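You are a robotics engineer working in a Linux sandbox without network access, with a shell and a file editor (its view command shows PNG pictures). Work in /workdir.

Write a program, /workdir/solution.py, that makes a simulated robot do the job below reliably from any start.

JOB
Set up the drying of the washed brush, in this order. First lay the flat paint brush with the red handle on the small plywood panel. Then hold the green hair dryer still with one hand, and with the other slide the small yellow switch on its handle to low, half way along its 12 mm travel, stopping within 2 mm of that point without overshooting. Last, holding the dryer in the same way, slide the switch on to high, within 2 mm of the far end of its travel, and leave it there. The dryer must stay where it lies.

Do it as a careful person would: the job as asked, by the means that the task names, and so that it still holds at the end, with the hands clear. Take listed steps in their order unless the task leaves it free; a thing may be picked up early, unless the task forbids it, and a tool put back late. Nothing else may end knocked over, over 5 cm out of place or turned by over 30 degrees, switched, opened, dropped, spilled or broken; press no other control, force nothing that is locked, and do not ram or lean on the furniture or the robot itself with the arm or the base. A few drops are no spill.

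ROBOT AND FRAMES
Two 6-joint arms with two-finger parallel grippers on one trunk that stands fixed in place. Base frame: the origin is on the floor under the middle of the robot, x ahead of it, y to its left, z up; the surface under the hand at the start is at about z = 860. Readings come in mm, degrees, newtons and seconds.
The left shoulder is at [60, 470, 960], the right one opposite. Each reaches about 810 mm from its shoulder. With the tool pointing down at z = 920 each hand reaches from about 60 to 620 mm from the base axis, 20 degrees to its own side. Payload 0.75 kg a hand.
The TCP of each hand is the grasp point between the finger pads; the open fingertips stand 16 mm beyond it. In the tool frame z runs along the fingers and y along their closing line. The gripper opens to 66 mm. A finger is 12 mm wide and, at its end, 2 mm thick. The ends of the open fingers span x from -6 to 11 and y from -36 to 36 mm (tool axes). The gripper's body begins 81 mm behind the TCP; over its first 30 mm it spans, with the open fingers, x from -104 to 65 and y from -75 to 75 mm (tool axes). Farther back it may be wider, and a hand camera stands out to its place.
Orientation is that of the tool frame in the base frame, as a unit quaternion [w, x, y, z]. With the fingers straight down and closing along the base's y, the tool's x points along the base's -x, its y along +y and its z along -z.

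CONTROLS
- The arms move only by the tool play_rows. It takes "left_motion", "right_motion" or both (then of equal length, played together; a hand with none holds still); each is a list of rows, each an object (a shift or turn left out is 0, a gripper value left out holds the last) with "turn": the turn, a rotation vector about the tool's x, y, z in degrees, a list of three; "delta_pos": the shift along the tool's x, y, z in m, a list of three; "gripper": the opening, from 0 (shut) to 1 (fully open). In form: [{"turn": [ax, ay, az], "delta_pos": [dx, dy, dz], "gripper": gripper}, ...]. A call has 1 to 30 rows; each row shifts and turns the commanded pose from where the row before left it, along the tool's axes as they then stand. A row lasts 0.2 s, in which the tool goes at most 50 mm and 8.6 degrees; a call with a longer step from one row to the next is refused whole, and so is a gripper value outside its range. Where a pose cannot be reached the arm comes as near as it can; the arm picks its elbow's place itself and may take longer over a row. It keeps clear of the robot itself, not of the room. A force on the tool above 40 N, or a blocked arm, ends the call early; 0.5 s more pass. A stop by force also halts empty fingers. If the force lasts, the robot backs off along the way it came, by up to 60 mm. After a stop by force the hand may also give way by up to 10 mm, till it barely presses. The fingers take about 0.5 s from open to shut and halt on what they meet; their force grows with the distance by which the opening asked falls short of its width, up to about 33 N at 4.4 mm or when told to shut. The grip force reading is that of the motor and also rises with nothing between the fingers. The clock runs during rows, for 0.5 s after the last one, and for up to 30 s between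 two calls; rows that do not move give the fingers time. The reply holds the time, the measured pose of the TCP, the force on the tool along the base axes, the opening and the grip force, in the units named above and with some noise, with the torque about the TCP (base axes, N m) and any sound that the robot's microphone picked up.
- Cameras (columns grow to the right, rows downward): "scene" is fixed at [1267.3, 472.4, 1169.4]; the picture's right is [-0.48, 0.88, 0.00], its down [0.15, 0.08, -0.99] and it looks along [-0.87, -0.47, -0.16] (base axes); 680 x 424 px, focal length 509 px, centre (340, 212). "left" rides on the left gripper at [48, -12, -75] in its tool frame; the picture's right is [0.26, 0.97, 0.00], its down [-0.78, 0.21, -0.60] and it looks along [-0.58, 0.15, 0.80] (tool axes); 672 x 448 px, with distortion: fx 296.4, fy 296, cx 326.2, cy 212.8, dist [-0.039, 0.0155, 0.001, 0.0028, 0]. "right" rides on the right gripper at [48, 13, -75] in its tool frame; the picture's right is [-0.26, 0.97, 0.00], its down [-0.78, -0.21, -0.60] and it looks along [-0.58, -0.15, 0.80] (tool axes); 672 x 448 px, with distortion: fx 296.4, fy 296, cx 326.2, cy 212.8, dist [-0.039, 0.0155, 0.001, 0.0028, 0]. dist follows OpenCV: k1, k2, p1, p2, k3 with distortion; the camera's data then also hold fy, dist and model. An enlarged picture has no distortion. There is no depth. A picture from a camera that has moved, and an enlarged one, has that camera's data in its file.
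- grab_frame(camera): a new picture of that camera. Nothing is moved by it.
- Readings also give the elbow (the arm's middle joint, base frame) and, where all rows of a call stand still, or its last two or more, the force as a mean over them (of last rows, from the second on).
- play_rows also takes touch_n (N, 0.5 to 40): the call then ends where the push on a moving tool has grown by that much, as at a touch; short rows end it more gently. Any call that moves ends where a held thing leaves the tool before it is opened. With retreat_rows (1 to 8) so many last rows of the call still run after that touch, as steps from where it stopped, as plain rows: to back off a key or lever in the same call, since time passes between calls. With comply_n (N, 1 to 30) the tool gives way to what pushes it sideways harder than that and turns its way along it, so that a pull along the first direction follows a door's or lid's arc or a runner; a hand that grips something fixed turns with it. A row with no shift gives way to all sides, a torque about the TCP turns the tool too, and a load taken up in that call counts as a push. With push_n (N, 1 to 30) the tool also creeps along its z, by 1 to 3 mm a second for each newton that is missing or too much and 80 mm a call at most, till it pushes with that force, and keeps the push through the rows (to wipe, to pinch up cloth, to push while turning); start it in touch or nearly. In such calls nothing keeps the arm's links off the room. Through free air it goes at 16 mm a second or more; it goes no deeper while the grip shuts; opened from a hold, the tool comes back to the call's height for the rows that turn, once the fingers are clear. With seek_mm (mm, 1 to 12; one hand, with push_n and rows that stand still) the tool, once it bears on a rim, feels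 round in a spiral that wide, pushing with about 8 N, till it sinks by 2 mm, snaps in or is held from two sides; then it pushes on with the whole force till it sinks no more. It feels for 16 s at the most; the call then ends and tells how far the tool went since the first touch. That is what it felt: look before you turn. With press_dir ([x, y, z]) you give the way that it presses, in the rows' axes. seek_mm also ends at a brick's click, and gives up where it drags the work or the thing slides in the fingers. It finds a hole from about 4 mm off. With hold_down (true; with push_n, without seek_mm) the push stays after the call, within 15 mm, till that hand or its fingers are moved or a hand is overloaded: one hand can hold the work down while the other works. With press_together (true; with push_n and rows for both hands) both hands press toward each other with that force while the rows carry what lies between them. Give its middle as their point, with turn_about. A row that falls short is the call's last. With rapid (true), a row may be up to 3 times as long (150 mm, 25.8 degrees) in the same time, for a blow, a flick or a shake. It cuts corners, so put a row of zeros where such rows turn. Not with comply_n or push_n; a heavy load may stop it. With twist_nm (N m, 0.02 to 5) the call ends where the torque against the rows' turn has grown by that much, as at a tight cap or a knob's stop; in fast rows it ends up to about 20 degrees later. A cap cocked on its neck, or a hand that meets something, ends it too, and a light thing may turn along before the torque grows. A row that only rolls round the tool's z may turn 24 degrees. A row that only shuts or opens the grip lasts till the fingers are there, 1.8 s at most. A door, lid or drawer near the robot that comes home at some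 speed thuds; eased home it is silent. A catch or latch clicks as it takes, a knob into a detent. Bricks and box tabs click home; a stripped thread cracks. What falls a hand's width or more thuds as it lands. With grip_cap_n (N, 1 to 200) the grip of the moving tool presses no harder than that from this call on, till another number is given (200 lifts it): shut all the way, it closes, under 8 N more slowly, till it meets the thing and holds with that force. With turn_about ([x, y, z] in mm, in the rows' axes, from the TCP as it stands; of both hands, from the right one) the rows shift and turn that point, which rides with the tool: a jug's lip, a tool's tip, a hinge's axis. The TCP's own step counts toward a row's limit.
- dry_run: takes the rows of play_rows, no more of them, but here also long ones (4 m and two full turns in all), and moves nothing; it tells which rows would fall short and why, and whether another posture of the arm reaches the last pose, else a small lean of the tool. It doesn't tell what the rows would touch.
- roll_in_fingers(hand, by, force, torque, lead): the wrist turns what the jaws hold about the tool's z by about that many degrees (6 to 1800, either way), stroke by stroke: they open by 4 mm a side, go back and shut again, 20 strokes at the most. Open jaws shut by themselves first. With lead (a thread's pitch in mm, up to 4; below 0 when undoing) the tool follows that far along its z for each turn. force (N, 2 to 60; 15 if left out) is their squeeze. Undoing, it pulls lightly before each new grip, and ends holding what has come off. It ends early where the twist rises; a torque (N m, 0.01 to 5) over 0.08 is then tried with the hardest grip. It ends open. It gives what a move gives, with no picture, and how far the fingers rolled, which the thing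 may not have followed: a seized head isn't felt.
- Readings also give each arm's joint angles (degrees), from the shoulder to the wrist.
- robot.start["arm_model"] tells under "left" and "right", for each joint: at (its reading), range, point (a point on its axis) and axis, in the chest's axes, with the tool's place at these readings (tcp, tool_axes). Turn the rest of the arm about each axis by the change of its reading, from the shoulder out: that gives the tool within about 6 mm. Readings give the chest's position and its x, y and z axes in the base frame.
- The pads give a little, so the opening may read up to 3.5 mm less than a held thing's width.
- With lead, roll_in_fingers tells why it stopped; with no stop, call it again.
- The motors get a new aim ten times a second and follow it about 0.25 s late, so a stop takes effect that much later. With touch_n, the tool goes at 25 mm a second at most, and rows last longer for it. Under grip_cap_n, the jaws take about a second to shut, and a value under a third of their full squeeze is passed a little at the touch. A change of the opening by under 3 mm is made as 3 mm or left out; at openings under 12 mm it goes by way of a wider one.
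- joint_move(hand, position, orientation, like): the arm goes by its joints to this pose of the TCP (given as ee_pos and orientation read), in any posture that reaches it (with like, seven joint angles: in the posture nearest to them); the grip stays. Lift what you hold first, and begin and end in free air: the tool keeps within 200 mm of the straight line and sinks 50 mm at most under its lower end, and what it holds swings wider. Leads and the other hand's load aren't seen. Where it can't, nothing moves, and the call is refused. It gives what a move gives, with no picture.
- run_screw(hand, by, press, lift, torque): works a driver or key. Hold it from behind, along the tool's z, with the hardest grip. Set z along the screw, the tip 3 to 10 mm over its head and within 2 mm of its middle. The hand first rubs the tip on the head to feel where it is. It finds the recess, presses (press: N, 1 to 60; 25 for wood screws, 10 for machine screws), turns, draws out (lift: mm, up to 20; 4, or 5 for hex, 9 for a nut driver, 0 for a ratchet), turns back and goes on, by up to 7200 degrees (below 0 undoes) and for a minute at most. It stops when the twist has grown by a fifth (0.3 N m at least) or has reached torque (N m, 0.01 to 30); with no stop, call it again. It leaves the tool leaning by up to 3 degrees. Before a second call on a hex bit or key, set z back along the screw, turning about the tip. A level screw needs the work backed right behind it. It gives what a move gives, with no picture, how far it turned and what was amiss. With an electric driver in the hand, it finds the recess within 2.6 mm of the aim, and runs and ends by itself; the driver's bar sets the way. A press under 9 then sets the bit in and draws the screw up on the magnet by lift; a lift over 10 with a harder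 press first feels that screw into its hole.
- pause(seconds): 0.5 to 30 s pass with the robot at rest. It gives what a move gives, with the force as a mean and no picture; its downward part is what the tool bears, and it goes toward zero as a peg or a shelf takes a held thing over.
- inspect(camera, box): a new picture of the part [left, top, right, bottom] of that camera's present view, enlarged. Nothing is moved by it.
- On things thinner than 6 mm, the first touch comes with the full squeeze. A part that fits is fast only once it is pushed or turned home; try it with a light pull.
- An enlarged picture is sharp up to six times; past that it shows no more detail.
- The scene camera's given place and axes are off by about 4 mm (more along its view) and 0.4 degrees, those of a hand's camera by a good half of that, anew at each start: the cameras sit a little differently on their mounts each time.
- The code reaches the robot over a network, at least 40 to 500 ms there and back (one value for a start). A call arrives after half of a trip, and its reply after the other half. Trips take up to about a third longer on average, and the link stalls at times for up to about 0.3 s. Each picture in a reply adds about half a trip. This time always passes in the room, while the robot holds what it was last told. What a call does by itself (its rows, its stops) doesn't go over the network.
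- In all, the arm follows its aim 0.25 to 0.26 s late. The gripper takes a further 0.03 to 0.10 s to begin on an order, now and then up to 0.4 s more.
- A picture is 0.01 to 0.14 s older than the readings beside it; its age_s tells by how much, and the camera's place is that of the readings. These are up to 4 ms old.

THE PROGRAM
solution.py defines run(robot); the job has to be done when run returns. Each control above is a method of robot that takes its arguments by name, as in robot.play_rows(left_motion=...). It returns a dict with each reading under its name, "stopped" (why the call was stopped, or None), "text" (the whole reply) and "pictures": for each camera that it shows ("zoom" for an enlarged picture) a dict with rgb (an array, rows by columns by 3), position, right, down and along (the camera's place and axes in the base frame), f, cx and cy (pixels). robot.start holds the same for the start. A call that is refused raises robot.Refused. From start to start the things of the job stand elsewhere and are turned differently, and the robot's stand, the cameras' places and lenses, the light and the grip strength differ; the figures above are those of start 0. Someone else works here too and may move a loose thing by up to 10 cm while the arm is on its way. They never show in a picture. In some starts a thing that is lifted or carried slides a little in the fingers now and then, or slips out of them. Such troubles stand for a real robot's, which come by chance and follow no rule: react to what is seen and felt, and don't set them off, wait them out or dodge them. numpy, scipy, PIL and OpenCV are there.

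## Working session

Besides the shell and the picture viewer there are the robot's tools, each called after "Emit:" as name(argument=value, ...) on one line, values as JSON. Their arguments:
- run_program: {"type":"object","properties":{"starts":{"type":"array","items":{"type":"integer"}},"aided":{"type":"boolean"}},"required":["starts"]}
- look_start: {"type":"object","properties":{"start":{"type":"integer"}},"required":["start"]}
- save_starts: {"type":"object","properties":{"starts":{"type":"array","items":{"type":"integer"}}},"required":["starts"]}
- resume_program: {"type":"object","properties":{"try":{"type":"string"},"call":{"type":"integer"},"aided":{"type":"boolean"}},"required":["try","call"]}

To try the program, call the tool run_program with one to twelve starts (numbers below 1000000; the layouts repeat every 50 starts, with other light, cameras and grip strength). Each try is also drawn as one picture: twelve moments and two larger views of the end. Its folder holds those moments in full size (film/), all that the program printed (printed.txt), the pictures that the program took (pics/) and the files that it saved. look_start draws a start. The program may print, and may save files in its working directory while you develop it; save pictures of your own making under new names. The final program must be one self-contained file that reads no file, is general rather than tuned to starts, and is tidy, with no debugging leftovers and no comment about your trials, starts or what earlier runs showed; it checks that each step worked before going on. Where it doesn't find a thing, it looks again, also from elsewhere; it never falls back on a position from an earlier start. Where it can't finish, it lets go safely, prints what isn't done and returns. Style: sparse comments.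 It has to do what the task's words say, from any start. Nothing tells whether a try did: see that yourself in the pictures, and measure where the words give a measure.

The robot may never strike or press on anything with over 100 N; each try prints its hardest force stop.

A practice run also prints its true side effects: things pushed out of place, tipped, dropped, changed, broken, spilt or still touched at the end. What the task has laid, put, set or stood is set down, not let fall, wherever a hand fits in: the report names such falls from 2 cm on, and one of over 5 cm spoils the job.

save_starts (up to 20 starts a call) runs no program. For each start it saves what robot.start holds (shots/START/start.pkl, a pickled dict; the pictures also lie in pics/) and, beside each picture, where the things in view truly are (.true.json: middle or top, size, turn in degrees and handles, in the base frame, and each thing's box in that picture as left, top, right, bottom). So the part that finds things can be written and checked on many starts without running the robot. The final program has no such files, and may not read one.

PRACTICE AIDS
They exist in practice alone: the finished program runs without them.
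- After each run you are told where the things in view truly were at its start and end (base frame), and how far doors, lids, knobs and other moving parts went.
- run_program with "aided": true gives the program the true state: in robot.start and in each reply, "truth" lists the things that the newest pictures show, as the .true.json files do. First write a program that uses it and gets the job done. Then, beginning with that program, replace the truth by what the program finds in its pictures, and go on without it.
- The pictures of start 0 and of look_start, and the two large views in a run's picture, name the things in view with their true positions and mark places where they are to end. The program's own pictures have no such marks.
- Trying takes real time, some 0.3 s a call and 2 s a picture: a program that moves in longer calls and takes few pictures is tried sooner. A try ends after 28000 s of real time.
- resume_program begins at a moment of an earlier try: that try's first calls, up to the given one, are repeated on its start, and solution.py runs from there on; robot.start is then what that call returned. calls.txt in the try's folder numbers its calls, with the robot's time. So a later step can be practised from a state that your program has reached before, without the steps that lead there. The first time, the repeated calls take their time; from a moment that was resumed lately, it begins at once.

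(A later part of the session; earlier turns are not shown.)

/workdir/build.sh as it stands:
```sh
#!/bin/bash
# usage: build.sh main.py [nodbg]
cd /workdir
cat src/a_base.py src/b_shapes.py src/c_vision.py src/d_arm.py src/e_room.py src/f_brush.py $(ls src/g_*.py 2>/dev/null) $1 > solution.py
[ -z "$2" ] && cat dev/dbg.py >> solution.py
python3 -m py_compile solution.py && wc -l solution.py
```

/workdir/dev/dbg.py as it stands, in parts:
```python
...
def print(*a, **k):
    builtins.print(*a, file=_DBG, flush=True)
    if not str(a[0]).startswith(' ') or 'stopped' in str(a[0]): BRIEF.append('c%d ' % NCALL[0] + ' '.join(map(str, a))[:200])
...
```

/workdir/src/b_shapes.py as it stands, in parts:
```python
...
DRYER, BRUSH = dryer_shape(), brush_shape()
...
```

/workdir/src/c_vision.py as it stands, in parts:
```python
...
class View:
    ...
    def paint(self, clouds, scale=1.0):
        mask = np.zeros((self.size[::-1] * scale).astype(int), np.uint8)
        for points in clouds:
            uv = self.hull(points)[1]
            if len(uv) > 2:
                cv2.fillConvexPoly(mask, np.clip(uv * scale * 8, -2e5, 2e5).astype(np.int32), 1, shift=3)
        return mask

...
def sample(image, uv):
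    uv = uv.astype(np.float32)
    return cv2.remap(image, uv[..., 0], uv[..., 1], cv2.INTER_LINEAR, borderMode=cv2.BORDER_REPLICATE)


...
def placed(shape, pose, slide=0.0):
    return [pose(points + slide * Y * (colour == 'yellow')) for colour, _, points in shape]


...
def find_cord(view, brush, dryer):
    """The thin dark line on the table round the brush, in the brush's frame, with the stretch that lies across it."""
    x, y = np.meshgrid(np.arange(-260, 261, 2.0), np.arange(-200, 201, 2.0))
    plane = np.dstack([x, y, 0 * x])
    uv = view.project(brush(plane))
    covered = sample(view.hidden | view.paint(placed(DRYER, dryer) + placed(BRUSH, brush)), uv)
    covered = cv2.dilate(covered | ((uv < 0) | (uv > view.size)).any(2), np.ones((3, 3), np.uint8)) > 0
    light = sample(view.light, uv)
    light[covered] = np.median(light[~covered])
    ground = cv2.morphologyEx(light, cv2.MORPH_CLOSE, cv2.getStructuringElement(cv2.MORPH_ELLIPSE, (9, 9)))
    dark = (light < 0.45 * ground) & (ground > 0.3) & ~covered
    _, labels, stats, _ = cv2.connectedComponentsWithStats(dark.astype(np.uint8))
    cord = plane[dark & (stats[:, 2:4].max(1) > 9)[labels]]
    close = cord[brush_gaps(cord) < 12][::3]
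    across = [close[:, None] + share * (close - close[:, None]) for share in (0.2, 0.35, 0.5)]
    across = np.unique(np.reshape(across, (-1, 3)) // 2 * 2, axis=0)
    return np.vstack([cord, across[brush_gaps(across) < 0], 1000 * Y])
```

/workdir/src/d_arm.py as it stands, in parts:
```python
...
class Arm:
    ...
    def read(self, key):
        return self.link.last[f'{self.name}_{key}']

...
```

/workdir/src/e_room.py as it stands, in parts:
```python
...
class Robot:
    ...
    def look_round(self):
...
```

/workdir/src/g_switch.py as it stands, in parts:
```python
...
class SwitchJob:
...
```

View /tmp/m.png

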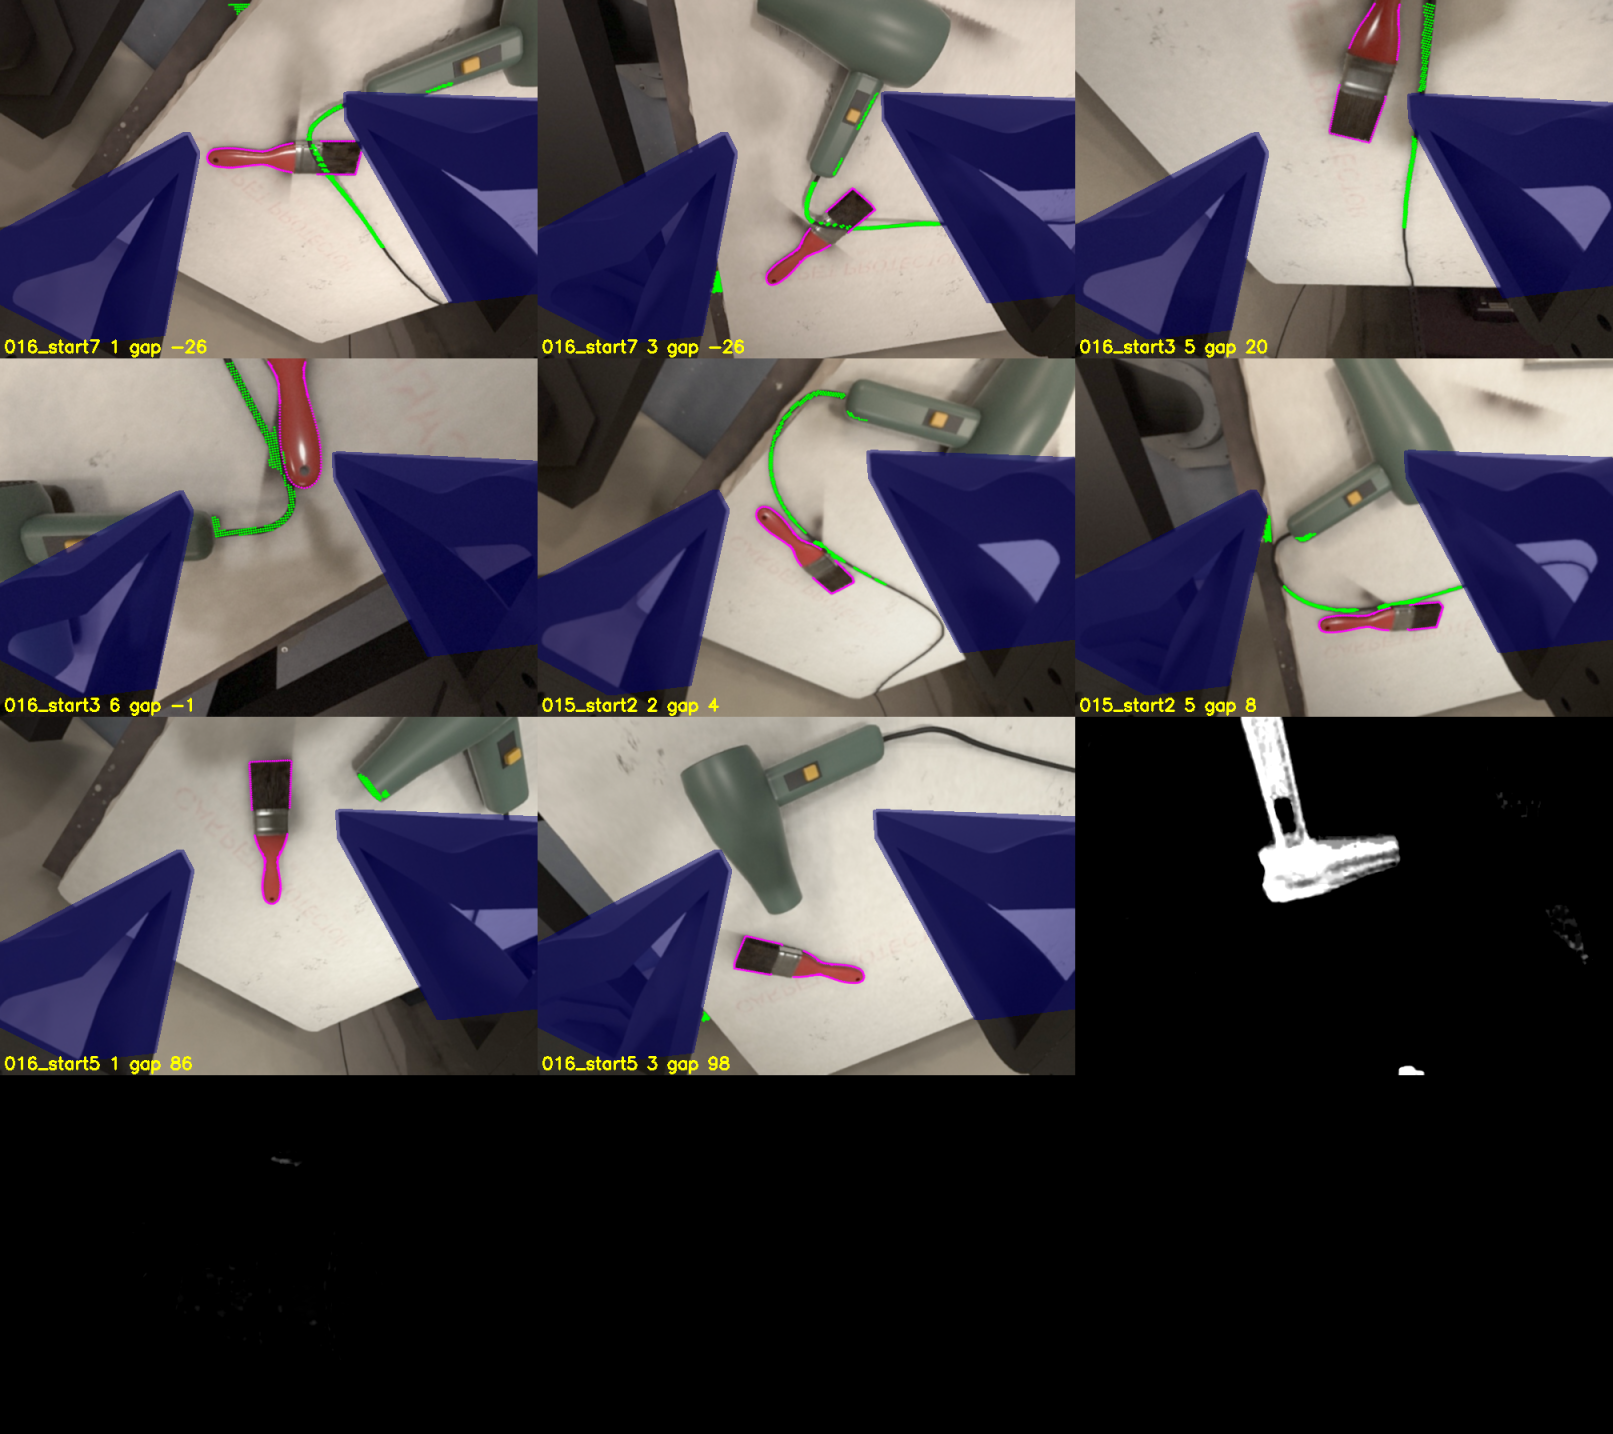

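```bash
cd /workdir; python3 - <<'E'
s=open('src/c_vision.py').read()
i=s.index("    covered = sample(view.hidden | view.paint(placed(DRYER"); j=s.index("    ground = cv2.morph")
s=s[:i]+'''    own = cv2.dilate(sample(view.paint(placed(BRUSH, brush)), uv), np.ones((3, 3), np.uint8)) > 0
    covered = own | (sample(view.hidden | view.paint(placed(DRYER, dryer)), uv) > 0) | ((uv < 0) | (uv > view.size)).any(2)
    light = sample(view.light, uv)
    light[own] = np.median(light[~covered])
'''+s[j:]
open('src/c_vision.py','w').write(s)
E
cat > dev/m3.py <<'E'
def run(robot):
    r = Robot(robot)
    r.look_round()
    SwitchJob(r).run()
    print('done')
E
./build.sh dev/m3.py
```

```text
1410 solution.py
```

Emit:
run_program(starts=[0,6,5,3], aided=true)

```text
start 0: the program ran to its end; ended at 114 s after 71 calls; force stops 0; side effects: none; picture: runs/017_start0/film.png
truly, at the start (base frame, mm): paint brush middle [552.0, -397.0, 868.0], turned -136.0 degrees; plywood painting panel middle [406.0, 245.0, 869.0], turned 85.0 degrees; hair dryer middle [401.0, -119.0, 891.0], turned -140.0 degrees; hair dryer switch middle [358.0, -134.0, 910.0], slid to -0.0 (shut 0.0, open 12.0); hair dryer impeller middle [399.0, -205.0, 900.0], turned to -0.5 degrees (shut 0.0, open 360.0); spray can cap middle [635.0, 500.0, 1034.0], turned -80.0 degrees; black spray can middle [635.0, 500.0, 943.0], turned -80.0 degrees; webbing spray can middle [597.0, 672.0, 929.0], turned -53.0 degrees; spray can cap middle [770.0, 465.0, 1034.0], turned -105.0 degrees; white spray can middle [770.0, 465.0, 943.0], turned -105.0 degrees; grey painted glass shard middle [421.0, 856.0, 865.0], turned -90.0 degrees
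truly, at the end (base frame, mm): paint brush middle [552.0, -397.0, 868.0], turned -136.0 degrees; plywood painting panel middle [406.0, 245.0, 869.0], turned 85.0 degrees; hair dryer middle [400.0, -120.0, 891.0], turned -141.0 degrees; hair dryer switch middle [366.0, -143.0, 912.0], slid to 12.0 (shut 0.0, open 12.0); spray can cap middle [635.0, 500.0, 1034.0], turned -80.0 degrees; hair dryer impeller middle [399.0, -206.0, 900.0], turned to 264325.0 degrees (shut 0.0, open 360.0); black spray can middle [635.0, 500.0, 943.0], turned -80.0 degrees; spray can cap middle [770.0, 465.0, 1034.0], turned -105.0 degrees
truly, parts that move: hair dryer switch slides from 0 (shut) to 12 (open) mm: -0 at the start, -0 to 12 on the way, 12 at the end; hair dryer impeller turns from 0 (shut) to 360 (open) degrees: -0.5 at the start, -0.5 to 264325 on the way, 264325 at the end
hold left 38/40 | s=6.1/6.1 | s=12.0/12.0 | c71 done

start 6: the program crashed; ended at 346 s after 191 calls; force stops 0; side effects: none; picture: runs/017_start6/film.png
truly, at the start (base frame, mm): paint brush middle [487.0, -420.0, 868.0], turned -50.0 degrees; plywood painting panel middle [473.0, 315.0, 869.0], turned -146.0 degrees; hair dryer middle [554.0, -86.0, 891.0], turned 90.0 degrees; hair dryer switch middle [570.0, -44.0, 911.0], slid to -0.0 (shut 0.0, open 12.0)
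truly, at the end (base frame, mm): paint brush middle [487.0, -420.0, 868.0], turned -50.0 degrees; plywood painting panel middle [473.0, 315.0, 869.0], turned -146.0 degrees; hair dryer middle [555.0, -82.0, 891.0], turned 89.0 degrees; hair dryer switch middle [571.0, -40.0, 910.0], slid to -0.0 (shut 0.0, open 12.0)
truly, parts that move: hair dryer switch slides from 0 (shut) to 12 (open) mm: -0 at the start, -0 to -0 on the way, -0 at the end; hair dryer impeller turns from 0 (shut) to 360 (open) degrees: -1.6 at the start, -1.6 to -1.6 on the way, -1.6 at the end
hold right 54/56 | c45 Switch: the switch is not in sight. | hold right 54/56 | c79 Switch: the switch is not in sight. | hold right 54/57 | c115 Switch: the switch is not in sight. | hold right 54/57 | c150 Switch: the switch is not in sight. | hold right 54/56 | c184 Switch: the switch is not in sight.
Traceback (most recent call last):
  File "solution.py", line 1408, in run
    try: _run(robot)
         ~~~~^^^^^^^
  File "solution.py", line 1304, in run
    SwitchJob(r).run()
    ~~~~~~~~~~~~~~~~^^
  File "solution.py", line 1174, in run
    raise Failed('the switch could not be set')
<run_path>.Failed: the switch could not be set

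start 5: the program ran to its end; ended at 128 s after 86 calls; force stops 0; side effects: none; picture: runs/017_start5/film.png
truly, at the start (base frame, mm): paint brush middle [483.0, -467.0, 868.0], turned 138.0 degrees; plywood painting panel middle [464.0, 196.0, 869.0], turned -80.0 degrees; hair dryer middle [564.0, -240.0, 891.0], turned 91.0 degrees; spray can cap middle [635.0, 450.0, 1034.0], turned -80.0 degrees; spray nozzle middle [597.0, 622.0, 1008.0], slid to -0.0 (shut 0.0, open 3.0); black spray can middle [635.0, 450.0, 943.0], turned -80.0 degrees; webbing spray can middle [597.0, 622.0, 929.0], turned -53.0 degrees; hair dryer impeller middle [497.0, -186.0, 900.0], turned to -1.5 degrees (shut 0.0, open 360.0); spray can cap middle [770.0, 415.0, 1034.0], turned -105.0 degrees; white spray can middle [770.0, 415.0, 943.0], turned -105.0 degrees; grey painted glass shard middle [421.0, 806.0, 865.0], turned -90.0 degrees; white painted glass shard middle [478.0, 805.0, 865.0], turned -90.0 degrees
truly, at the end (base frame, mm): paint brush middle [483.0, -467.0, 868.0], turned 138.0 degrees; plywood painting panel middle [464.0, 196.0, 869.0], turned -80.0 degrees; hair dryer middle [564.0, -240.0, 891.0], turned 91.0 degrees; hair dryer switch middle [566.0, -198.0, 912.0], slid to 12.0 (shut 0.0, open 12.0); spray can cap middle [635.0, 450.0, 1034.0], turned -80.0 degrees; spray nozzle middle [597.0, 622.0, 1008.0], slid to -0.0 (shut 0.0, open 3.0); black spray can middle [635.0, 450.0, 943.0], turned -80.0 degrees; webbing spray can middle [597.0, 622.0, 929.0], turned -53.0 degrees; hair dryer impeller middle [497.0, -186.0, 900.0], turned to 243372.0 degrees (shut 0.0, open 360.0); spray can cap middle [770.0, 415.0, 1034.0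], turned -105.0 degrees
truly, parts that move: spray nozzle slides from 0 (shut) to 3 (open) mm: -0 at the start, -0 to -0 on the way, -0 at the end; hair dryer impeller turns from 0 (shut) to 360 (open) degrees: -1.5 at the start, -1.5 to 243372 on the way, 243372 at the end; hair dryer switch slides from 0 (shut) to 12 (open) mm: -0 at the start, -0 to 12 on the way, 12 at the end
hold left 0/0 | s=5.9/5.8 | s=12.5/12.0 | c86 done

start 3: the program ran to its end; ended at 117 s after 79 calls; force stops 0; side effects: none; picture: runs/017_start3/film.png
truly, at the start (base frame, mm): paint brush middle [499.0, -448.0, 868.0], turned -24.0 degrees; plywood painting panel middle [427.0, 259.0, 869.0], turned 122.0 degrees; hair dryer middle [427.0, -207.0, 890.0], turned -34.0 degrees; hair dryer switch middle [451.0, -241.0, 915.0], slid to -0.0 (shut 0.0, open 12.0); hair dryer impeller middle [509.0, -182.0, 906.0], turned to -1.2 degrees (shut 0.0, open 360.0)
truly, at the end (base frame, mm): paint brush middle [499.0, -448.0, 868.0], turned -24.0 degrees; plywood painting panel middle [427.0, 259.0, 869.0], turned 122.0 degrees; hair dryer middle [430.0, -206.0, 889.0], turned -34.0 degrees; hair dryer switch middle [457.0, -234.0, 916.0], slid to 7.3 (shut 0.0, open 12.0); black spray can middle [635.0, 450.0, 943.0], turned -80.0 degrees; webbing spray can middle [597.0, 622.0, 929.0], turned -53.0 degrees; hair dryer impeller middle [511.0, -182.0, 906.0], turned to 330276.1 degrees (shut 0.0, open 360.0)
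truly, parts that move: hair dryer switch slides from 0 (shut) to 12 (open) mm: -0 at the start, -0 to 12 on the way, 7.3 at the end; hair dryer impeller turns from 0 (shut) to 360 (open) degrees: -1.2 at the start, -1.3 to 330276 on the way, 330276 at the end
hold left 54/56 | s=6.4/6.4 | s=11.9/12.0 | c79 done
```

```bash
cd /workdir; ls; cat build.sh; wc -l src/*.py dev/*.py; cat src/a_base.py src/b_shapes.py
```

```text
__pycache__
build.sh
dev
pics
runs
shots
solution.py
src
src_v1
src_v2
src_v3
start0
#!/bin/bash
# usage: build.sh main.py [nodbg]
cd /workdir
cat src/a_base.py src/b_shapes.py src/c_vision.py src/d_arm.py src/e_room.py src/f_brush.py $(ls src/g_*.py 2>/dev/null) $1 > solution.py
[ -z "$2" ] && cat dev/dbg.py >> solution.py
python3 -m py_compile solution.py && wc -l solution.py
   82 src/a_base.py
   75 src/b_shapes.py
  278 src/c_vision.py
  226 src/d_arm.py
  183 src/e_room.py
  241 src/f_brush.py
  215 src/g_switch.py
   23 src/h_main.py
  134 dev/core0.py
  105 dev/dbg.py
   42 dev/e1.py
   31 dev/e2.py
   29 dev/e3.py
    8 dev/m1.py
   25 dev/m2.py
    5 dev/m3.py
   14 dev/mont.py
   94 dev/shape.py
   11 dev/showlog.py
   30 dev/util.py
 1851 total
"""Lay the brush on the panel, then hold the hair dryer and slide its switch to low and on to high."""
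import contextlib
import itertools
import math

import cv2
import numpy as np
from scipy.spatial.transform import Rotation

TABLE = 860.0
X, Y, Z = np.eye(3)


class Failed(Exception):
    """A step didn't work; it may be tried again."""


# ---------------------------------------------------------------- geometry

def unit(v):
    return np.asarray(v, float) / np.linalg.norm(v)


def rot(axis, degrees):
    x, y, z = axis
    k = np.array([[0, -z, y], [z, 0, -x], [-y, x, 0]])
    a = math.radians(degrees)
    return np.eye(3) + math.sin(a) * k + (1 - math.cos(a)) * k @ k


def from_vector(degrees):
    size = np.linalg.norm(degrees)
    return rot(np.asarray(degrees) / size, size) if size > 1e-9 else np.eye(3)


def to_vector(R):
    return Rotation.from_matrix(R).as_rotvec(degrees=True)


def heading(v):
    return math.degrees(math.atan2(v[1], v[0]))


def wrap(degrees):
    return (degrees + 180) % 360 - 180


class Pose:
    def __init__(self, p=(0, 0, 0), R=np.eye(3)):
        self.p, self.R = np.array(p, float), R

    def __matmul__(self, other):
        return Pose(self(other.p), self.R @ other.R)

    def __call__(self, points):
        return np.asarray(points) @ self.R.T + self.p

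    @property
    def inv(self):
        return Pose(-self.p @ self.R, self.R.T)

    @property
    def yaw(self):
        return heading(self.R[:, 0])

    def shifted(self, by):
        return Pose(self.p + by, self.R)

    def back(self, mm):
        return self.shifted(-mm * self.R[:, 2])

    def twist(self, other):
        """The shift and the turn, along the base axes, that lead to the other pose."""
        return np.r_[other.p - self.p, to_vector(other.R @ self.R.T)]

    def twisted(self, by):
        return Pose(self.p + by[:3], from_vector(by[3:]) @ self.R)

    def gap(self, other):
        return np.linalg.norm(self.p - other.p), np.linalg.norm(to_vector(self.R.T @ other.R))


# ---------------------------------------------------------------- shapes: lists of (colour, layer, convex points)

def rounded(a, b, r, n=5):
    t = np.linspace(0, np.pi / 2, n)
    return np.vstack([np.c_[sa * (a - r) + r * np.cos(t + k * np.pi / 2), sb * (b - r) + r * np.sin(t + k * np.pi / 2)]
                      for k, (sa, sb) in enumerate([(1, 1), (-1, 1), (-1, -1), (1, -1)])])


def block(xs, ys, zs):
    return np.array(list(itertools.product(xs, ys, zs)), float)


def slices(sections, axis):
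    return np.vstack([np.insert(outline, axis, at, axis=1) for at, outline in sections])


# The dryer's frame lies on the handle's top, under the switch at off: y along the slide, x to the barrel's rear.
BARREL_Y, BARREL_Z = 79.0, -16.0
BARREL = [(43.5, 34.8), (29.5, 38.9), (-2.4, 40), (-23.5, 39.2), (-73.4, 29.1), (-101.8, 25.9), (-126.5, 24.5)]
SWITCH_BACK = -6.5
DRYER_SLOPE = 7.9


def dryer_shape():
    t = np.linspace(0, 2 * np.pi, 48, endpoint=False)
    rings = [(x, np.c_[BARREL_Y + r * np.cos(t), BARREL_Z + r * np.sin(t)]) for x, r in BARREL]
    section = rounded(19.1, 15.9, 11.3)
    handle = [(y, section * k + [0, -15.9]) for y, k in ((50, 1), (-20, 1), (-81.5, 1), (-89.6, 0.835), (-93, 0.45))]
    knob = [(z, rounded(6.03 - i, 6.52 - i, 2.14 - i, 4)) for z, i in ((0.9, 2.1), (1.5, 0.62), (2.9, 0), (5.9, 0),
                                                                         (6.75, 0.16), (7.45, 0.62), (7.9, 1.3), (8.05, 2.1))]
    return [('yellow', 2, slices(knob, 2)), ('plate', 1, block((-8, 8), (-12, 26), (0, 0.8))),
            ('green', 0, slices(handle, 1))] + [('green', 3, slices(rings[a:b], 0)) for a, b in ((0, 5), (4, 6), (5, 7))]


def brush_shape():
    widths = [(-110.5, 2.4), (-108.3, 7), (-105.2, 10.3), (-100, 13.1), (-90.4, 14.6), (-80.7, 15.3), (-71, 15), (-61.3, 13.85),
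              (-42, 10.8), (-29, 9.75), (-22.5, 10.6), (-13, 14.35), (-3.2, 18.9), (6.5, 21.8), (16.4, 23.8)]
    cuts = [(x, rounded(w, min(w, 7.2), min(w, 6.5), 4)) for x, w in widths]
    return [('red', 0, slices(cuts[a:b], 0)) for a, b in ((0, 9), (8, 10), (9, 11), (10, 12), (11, 15))] + [
        ('steel', 0, slices([(x, rounded(25.3, 8.3, 6)) for x in (17.5, 54)], 0)),
        ('bristle', 0, slices([(x, rounded(25.5, 7, 3)) for x in (54, 110.3)], 0))]


DRYER, BRUSH = dryer_shape(), brush_shape()
PANEL = [('wood', 0, block((-125, 125), (-100, 100), (-18, 0)))]


def fingers(width, length=25, start=0):
    """The two wedges of the gripper in the tool frame, from their tips back."""
    return [('finger', 0, np.array([[x, side * (width / 2 + y), 16 - d] for d in (start, length)
                                    for x in (8.7 + 0.18 * d, -1.2 - 0.35 * d) for y in (0.1 * d - 0.36, 1.25 + 0.53 * d)]))
            for side in (1, -1)]


# For keeping clear, things and arms are sets of balls: rows of x, y, z, radius.
DRYER_BALLS = np.array([(x, BARREL_Y, BARREL_Z, r) for x, r in ((15, 43), (-15, 41), (-45, 36), (-72, 31), (-92, 29), (-110, 29))]
                       + [(0, y, BARREL_Z, 19) for y in range(-78, 50, 18)], float)
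BRUSH_BALLS = np.array([(x, 0, 0, 12) for x in range(-100, -10, 20)] + [(x, y, 0, 12) for x in range(0, 110, 25) for y in (-15, 15)], float)
HAND_BALLS = np.array([(0, y, -88, 24) for y in (-56, -28, 0, 28, 56)] + [
    (30, 0, -112, 26), (0, 0, -122, 38), (-52, 0, -130, 28), (-88, 0, -122, 28), (0, 0, -165, 38), (0, 0, -200, 40)], float)


def moved_balls(pose, balls):
    return np.c_[pose(balls[:, :3]), balls[:, 3]]


def ball_gaps(balls, others):
    return (np.linalg.norm(balls[:, None, :3] - others[:, :3], axis=2) - others[:, 3]).min(1) - balls[:, 3]


def box_gaps(balls, pose, low, high):
    local = pose.inv(balls[:, :3])
    return np.linalg.norm(local - np.clip(local, low, high), axis=1) - balls[:, 3]
```

```bash
cd /workdir; cat src/c_vision.py
```

```text
# ---------------------------------------------------------------- pictures

def ramp(value, low, high):
    return np.clip((value - low) / (high - low), 0, 1).astype(np.float32)


def white_of(rgb):
    """The colour of the table's paper: the bright pixels, less those as yellow as the panel."""
    pixels = cv2.blur(rgb, (5, 5))[::3, ::3].reshape(-1, 3).astype(float) + 1
    pixels = pixels[(np.log(pixels[:, 1] / pixels[:, 2]) < 0.3) & (pixels.max(1) < 250)]
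    return np.median(pixels[pixels[:, 1] >= np.percentile(pixels[:, 1], 75)], axis=0)


class View:
    """A picture without distortion, with its camera and a map of how well each pixel fits each colour."""

    def __init__(self, picture, white, camera=None):
        rgb, self.f, self.centre = picture['rgb'], picture['f'], np.array([picture['cx'], picture['cy']])
        if 'dist' in picture:
            lens = np.array([[self.f, 0, picture['cx']], [0, picture['fy'], picture['cy']], [0, 0, 1]])
            plain = np.array([[self.f, 0, picture['cx']], [0, self.f, picture['cy']], [0, 0, 1]])
            maps = cv2.initUndistortRectifyMap(lens, np.array(picture['dist'], float), None, plain, rgb.shape[1::-1], cv2.CV_32FC1)
            rgb = cv2.remap(rgb, *maps, cv2.INTER_CUBIC, borderMode=cv2.BORDER_REPLICATE)
        axes = np.column_stack([picture['right'], picture['down'], picture['along']])
        self.camera = camera or Pose(picture['position'], Rotation.from_matrix(axes).as_matrix())
        self.size = np.array(rgb.shape[1::-1])
        self.sharp = cv2.GaussianBlur(rgb.astype(np.float32), (0, 0), 0.6)
        soft = cv2.GaussianBlur(rgb.astype(np.float32), (0, 0), 1.1) / white.astype(np.float32)
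        r, g, b = cv2.split(np.log(soft + 0.03))
        self.light = soft[..., 1]
        green, lit = ramp(g - r, 0.01, 0.11), ramp(soft.max(2), 0.06, 0.12)
        red = ramp(r - g, 0.25, 0.65) * ramp(g - b, 0.45, 0.3)
        self.colour = {'green': green * lit, 'plate': 1 - green, 'yellow': ramp(g - b, 0.15, 0.55), 'red': red * lit,
                       'wood': ramp(g - b, 0.08, 0.28) * ramp(r - g, 0.04, 0.14) * lit * (1 - red),
                       'bristle': ramp(self.light, 0.5, 0.2), 'finger': ramp(self.light, 0.6, 0.3)}
        self.hidden = np.zeros(rgb.shape[:2], np.uint8)

    def project(self, points):
        local = self.camera.inv(points)
        return local[..., :2] / np.maximum(local[..., 2:], 1) * self.f + self.centre

    def on_plane(self, uv, z):
        ray = self.camera.R @ np.r_[(uv - self.centre) / self.f, 1]
        return self.camera.p + ray * (z - self.camera.p[2]) / min(ray[2], -1e-3)

    def hull(self, points):
        points = points[self.camera.inv(points)[:, 2] > 8]
        if len(points) < 3:
            return points[:0], np.zeros((0, 2))
        uv = self.project(points)
        order = cv2.convexHull(uv.astype(np.float32), returnPoints=False)[:, 0]
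        return points[order], uv[order]

    def paint(self, clouds, scale=1.0):
        mask = np.zeros((self.size[::-1] * scale).astype(int), np.uint8)
        for points in clouds:
            uv = self.hull(points)[1]
            if len(uv) > 2:
                cv2.fillConvexPoly(mask, np.clip(uv * scale * 8, -2e5, 2e5).astype(np.int32), 1, shift=3)
        return mask

    def hide(self, clouds, margin):
        self.hidden |= cv2.dilate(self.paint(clouds), np.ones((2 * margin + 1,) * 2, np.uint8))

    def hide_balls(self, balls):
        for (u, v), depth, r in zip(self.project(balls[:, :3]), self.camera.inv(balls[:, :3])[:, 2], balls[:, 3]):
            if depth > r + 10:
                cv2.circle(self.hidden, (int(u), int(v)), int(self.f * (r + 3) / depth), 1, -1)

    def box(self, points, margin):
        uv = self.project(points)
        low, high = uv.min(0), uv.max(0)
        size = self.size * np.clip(max((high - low + 2 * margin) / self.size), 1 / 6, 1)
        corner = np.clip((low + high - size) / 2, 0, self.size - size)
        return [int(v) for v in (*corner, *(corner + size))]


def sample(image, uv):
    uv = uv.astype(np.float32)
    return cv2.remap(image, uv[..., 0], uv[..., 1], cv2.INTER_LINEAR, borderMode=cv2.BORDER_REPLICATE)


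def within(polygon, uv):
    if len(polygon) < 3:
        return np.zeros(len(uv), bool)
    edge, rel = np.roll(polygon, -1, 0) - polygon, uv[:, None] - polygon
    return (edge[:, 0] * rel[..., 1] - edge[:, 1] * rel[..., 0] >= 0).all(1)


def placed(shape, pose, slide=0.0):
    return [pose(points + slide * Y * (colour == 'yellow')) for colour, _, points in shape]


def outline(view, shape, pose, slide):
    """Per part, the points of its outline that ought to show, and the outline's normals in the picture."""
    hulls = [view.hull(points) for points in placed(shape, pose, slide)]
    for k, ((colour, layer, _), (corners, uv)) in enumerate(zip(shape, hulls)):
        if colour not in view.colour or len(uv) < 3:
            continue
        edge = np.roll(uv, -1, 0) - uv
        length = np.linalg.norm(edge, axis=1) + 1e-9
        ends = np.cumsum(length)
        at = np.arange(0, ends[-1], np.clip(ends[-1] / 80, 2, 8))
        i = np.searchsorted(ends, at, 'right')
        share = (1 - (ends[i] - at) / length[i])[:, None]
        depth = view.camera.inv(corners)[:, 2:]
        j = (i + 1) % len(uv)
        share = share * depth[i] / (share * depth[i] + (1 - share) * depth[j])
        points = corners[i] + share * (corners[j] - corners[i])
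        normals = np.c_[edge[i, 1], -edge[i, 0]] / length[i, None]
        pixels = view.project(points)
        keep = ((pixels > 4) & (pixels < view.size - 5)).all(1)
        keep[keep] = view.hidden[tuple(pixels[keep].round().astype(int).T[::-1])] == 0
        for m, (_, other_layer, _) in enumerate(shape):
            if m != k and (other_layer >= layer or shape[m][0] == colour):
                keep[keep] = ~within(hulls[m][1], (pixels + 1.5 * normals)[keep])
        if keep.any():
            yield colour, points[keep], normals[keep]


def find_edges(view, colour, pixels, normals, reach):
    """How far along each normal the colour ends, and whether it does."""
    steps = np.arange(-reach - 5, reach + 5.01, 0.5)
    lines = pixels[:, None] + steps[:, None] * normals[:, None]
    total = np.cumsum(sample(view.colour[colour], lines), axis=1)
    fall = (2 * total[:, 8:-8] - total[:, :-16] - total[:, 16:]) / 8
    best = np.argmax(fall * (1 - 0.3 * (steps[8:-8] / (reach + 1)) ** 2), axis=1)
    rows = np.arange(len(pixels))[:, None]
    near = best[:, None] + 8 + np.arange(-3, 6)
    contrast = np.linalg.norm(np.gradient(sample(view.sharp, lines), axis=1), axis=2)[rows, near]
    weight = np.maximum(contrast - 0.7 * contrast.max(1, keepdims=True), 0) + 1e-9
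    offset = (steps[near] * weight).sum(1) / weight.sum(1)
    covered = sample(view.hidden, (pixels + offset[:, None] * normals)[:, None])[:, 0]
    return offset, (fall[rows[:, 0], best] > 0.4) & (covered == 0)


class Fit:
    """Fits a shape's pose, and the slide of its switch, to the edges in one or more views."""

    def __init__(self, views, shape, pose, prior, reaches, slide=0.0):
        self.pose, self.slide = pose, slide
        for reach in reaches:
            self.match(views, shape, reach)
            for _ in range(3):
                self.step(prior, reach)
        self.match(views, shape, reaches[-1])

    def match(self, views, shape, reach):
        self.pairs, hits = [], {}
        for view in views:
            for colour, points, normals in outline(view, shape, self.pose, self.slide):
                pixels, per_mm = view.project(points), view.f / view.camera.inv(points)[:, 2].mean()
                offset, found = find_edges(view, colour, pixels, normals, int(np.clip(reach * per_mm, 2, 90)))
                hits.setdefault(colour, []).extend(found & (abs(offset) < 1.5 + 0.01 * math.sqrt(view.f) * per_mm ** 0.5 + 0.15 * per_mm))
                sliding = Y * (colour == 'yellow')
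                own = self.pose.inv(points[found]) - self.slide * sliding
                self.pairs.append((view, own, sliding, normals[found], (pixels + offset[:, None] * normals)[found], per_mm,
                                   {'bristle': 0.8, 'red': 0.3, 'green': 0.2, 'wood': 0.4}.get(colour, 0.08)))
        self.count = {colour: int(np.sum(hit)) for colour, hit in hits.items()}
        self.share = {colour: float(np.mean(hit)) for colour, hit in hits.items()}

    def moved(self, x):
        return self.pose.twisted(x[:6]), self.slide + x[6]

    def step(self, prior, reach):
        def errors(x):
            pose, slide = self.moved(x)
            misses = [((view.project(pose(own + slide * sliding)) - seen) * normals).sum(1) / math.hypot(0.5, rough * per_mm, 0.15 * reach * per_mm)
                      for view, own, sliding, normals, seen, per_mm, rough in self.pairs]
            return np.concatenate(misses + [prior(pose)])

        now = errors(np.zeros(7))
        slope = np.column_stack([(errors(0.01 * e) - now) / 0.01 for e in np.eye(7)])
        n = sum(len(pair[1]) for pair in self.pairs)
        weight = np.ones(len(now))
        weight[:n] = 0.3 / (1 + (now[:n] / 2) ** 2) ** 2
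        normal = slope.T @ (slope * weight[:, None]) + np.eye(7) * 0.002
        self.pose, self.slide = self.moved(-np.linalg.solve(normal, slope.T @ (weight * now)))

    def shows(self, colour, count, share=0.6):
        return self.count.get(colour, 0) >= count and self.share[colour] >= share


class Thing:
    """A thing that lies on the table: its shape, main colour, height and slope, and how far it may rock to one side."""

    def __init__(self, name, shape, colour, height, slope=0.0, rock=0.0):
        self.name, self.shape, self.colour, self.height, self.slope, self.rock = name, shape, colour, height, slope, rock
        corners = np.vstack([points for _, _, points in shape])
        self.middle = (corners.min(0) + corners.max(0)) / 2
        self.pose = self.mark = None

    def lying(self, x, y, yaw):
        return Pose((x, y, TABLE + self.height), rot(Z, yaw) @ rot(X, self.slope) @ rot(Y, -self.rock / 2))

    def resting(self, pose):
        return self.lying(*pose.p[:2], heading(pose.R[:, 1]) - 90)

    def prior(self, tilt, height):
        def errors(pose):
            off = to_vector(self.resting(pose).R.T @ pose.R)
            return [off[0] / tilt, off[1] / math.hypot(tilt, self.rock / 2), (pose.p[2] - TABLE - self.height) / height]
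        return errors

    def guesses(self, view):
        """Rough poses, best first, from the overlap of the shape with patches of its colour."""
        mask = ((view.colour[self.colour] > 0.6) & (view.hidden == 0)).astype(np.uint8)
        mask = cv2.morphologyEx(mask, cv2.MORPH_OPEN, np.ones((3, 3), np.uint8))
        count, labels, stats, centres = cv2.connectedComponentsWithStats(cv2.dilate(mask, np.ones((7, 7), np.uint8)))
        clouds = [points[::max(1, len(points) // 50) | 1] for colour, _, points in self.shape if colour == self.colour]
        middle = np.vstack(clouds).mean(0)
        spots = {k: view.on_plane(centres[k], self.lying(0, 0, 0)(middle)[2]) for k in range(1, count) if stats[k, 4] > 120}
        spots = {k: p for k, p in spots.items() if 120 < p[0] < 900 and abs(p[1]) < 850}
        mask = mask * np.isin(labels, list(spots))
        seen = cv2.resize(mask.astype(np.float32), None, fx=0.5, fy=0.5, interpolation=cv2.INTER_AREA)
        clear = view.hidden[::2, ::2] == 0

        def overlap(x):
            pose = self.lying(x[0], x[1], x[2])
            pose = pose.shifted(-(pose.R @ middle) * [1, 1, 0])
            drawn = (view.paint([pose(points) for points in clouds], 0.5) > 0) & clear
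            both = seen[drawn].sum()
            return both / (seen.sum() + drawn.sum() - both + 1), pose

        def climb(x):
            best = overlap(x)
            for size in (24, 12, 6, 3):
                for _ in range(6):
                    steps = [sign * size * e for e in np.diag([1, 1, 0.7]) for sign in (1, -1)]
                    trial, step = max(((overlap(x + step), step) for step in steps), key=lambda t: t[0][0])
                    if trial[0] <= best[0]:
                        break
                    best, x = trial, x + step
            return best

        found = sorted((climb(np.array([*spots[k][:2], yaw])) for k in sorted(spots, key=lambda k: -stats[k, 4])[:2]
                        for yaw in range(0, 360, 45)), key=lambda f: -f[0])
        if spots and self.pose:
            found.insert(0, climb(np.array([*self.pose(middle)[:2], self.pose.yaw])))
        least = max([0.2] + [0.7 * score for score, _ in found])
        found = [pose for score, pose in found if score > least]
        return [pose for i, pose in enumerate(found) if all(pose.gap(other)[1] > 15 for other in found[:i])][:4]

    def find(self, view, tilt, height):
        fits = [Fit([view], self.shape, pose, self.prior(tilt, height), (12, 8, 5, 3, 2)) for pose in self.guesses(view)]
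        fits = [fit for fit in fits if fit.shows(self.colour, 25, 0.45)]
        return max(fits, key=lambda fit: sum(fit.count.values()), default=None)


def near(pose, mm, degrees):
    return lambda other: np.r_[(other.p - pose.p) / mm, to_vector(pose.R.T @ other.R) / degrees]


def brush_gaps(points):
    """How far points in the brush's frame lie outside its outline."""
    x, y = points[..., 0], points[..., 1]
    return np.maximum(abs(x) - 110, abs(y) - np.interp(x, (-110, -85, -29, 17), (8, 15.5, 10, 25.5)))


def find_cord(view, brush, dryer):
    """The thin dark line on the table round the brush, in the brush's frame, with the stretch that lies across it."""
    x, y = np.meshgrid(np.arange(-260, 261, 2.0), np.arange(-200, 201, 2.0))
    plane = np.dstack([x, y, 0 * x])
    uv = view.project(brush(plane))
    own = cv2.dilate(sample(view.paint(placed(BRUSH, brush)), uv), np.ones((3, 3), np.uint8)) > 0
    covered = own | (sample(view.hidden | view.paint(placed(DRYER, dryer)), uv) > 0) | ((uv < 0) | (uv > view.size)).any(2)
    light = sample(view.light, uv)
    light[own] = np.median(light[~covered])
    ground = cv2.morphologyEx(light, cv2.MORPH_CLOSE, cv2.getStructuringElement(cv2.MORPH_ELLIPSE, (9, 9)))
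    dark = (light < 0.45 * ground) & (ground > 0.3) & ~covered
    _, labels, stats, _ = cv2.connectedComponentsWithStats(dark.astype(np.uint8))
    cord = plane[dark & (stats[:, 2:4].max(1) > 9)[labels]]
    close = cord[brush_gaps(cord) < 12][::3]
    across = [close[:, None] + share * (close - close[:, None]) for share in (0.2, 0.35, 0.5)]
    across = np.unique(np.reshape(across, (-1, 3)) // 2 * 2, axis=0)
    return np.vstack([cord, across[brush_gaps(across) < 0], 1000 * Y])
```

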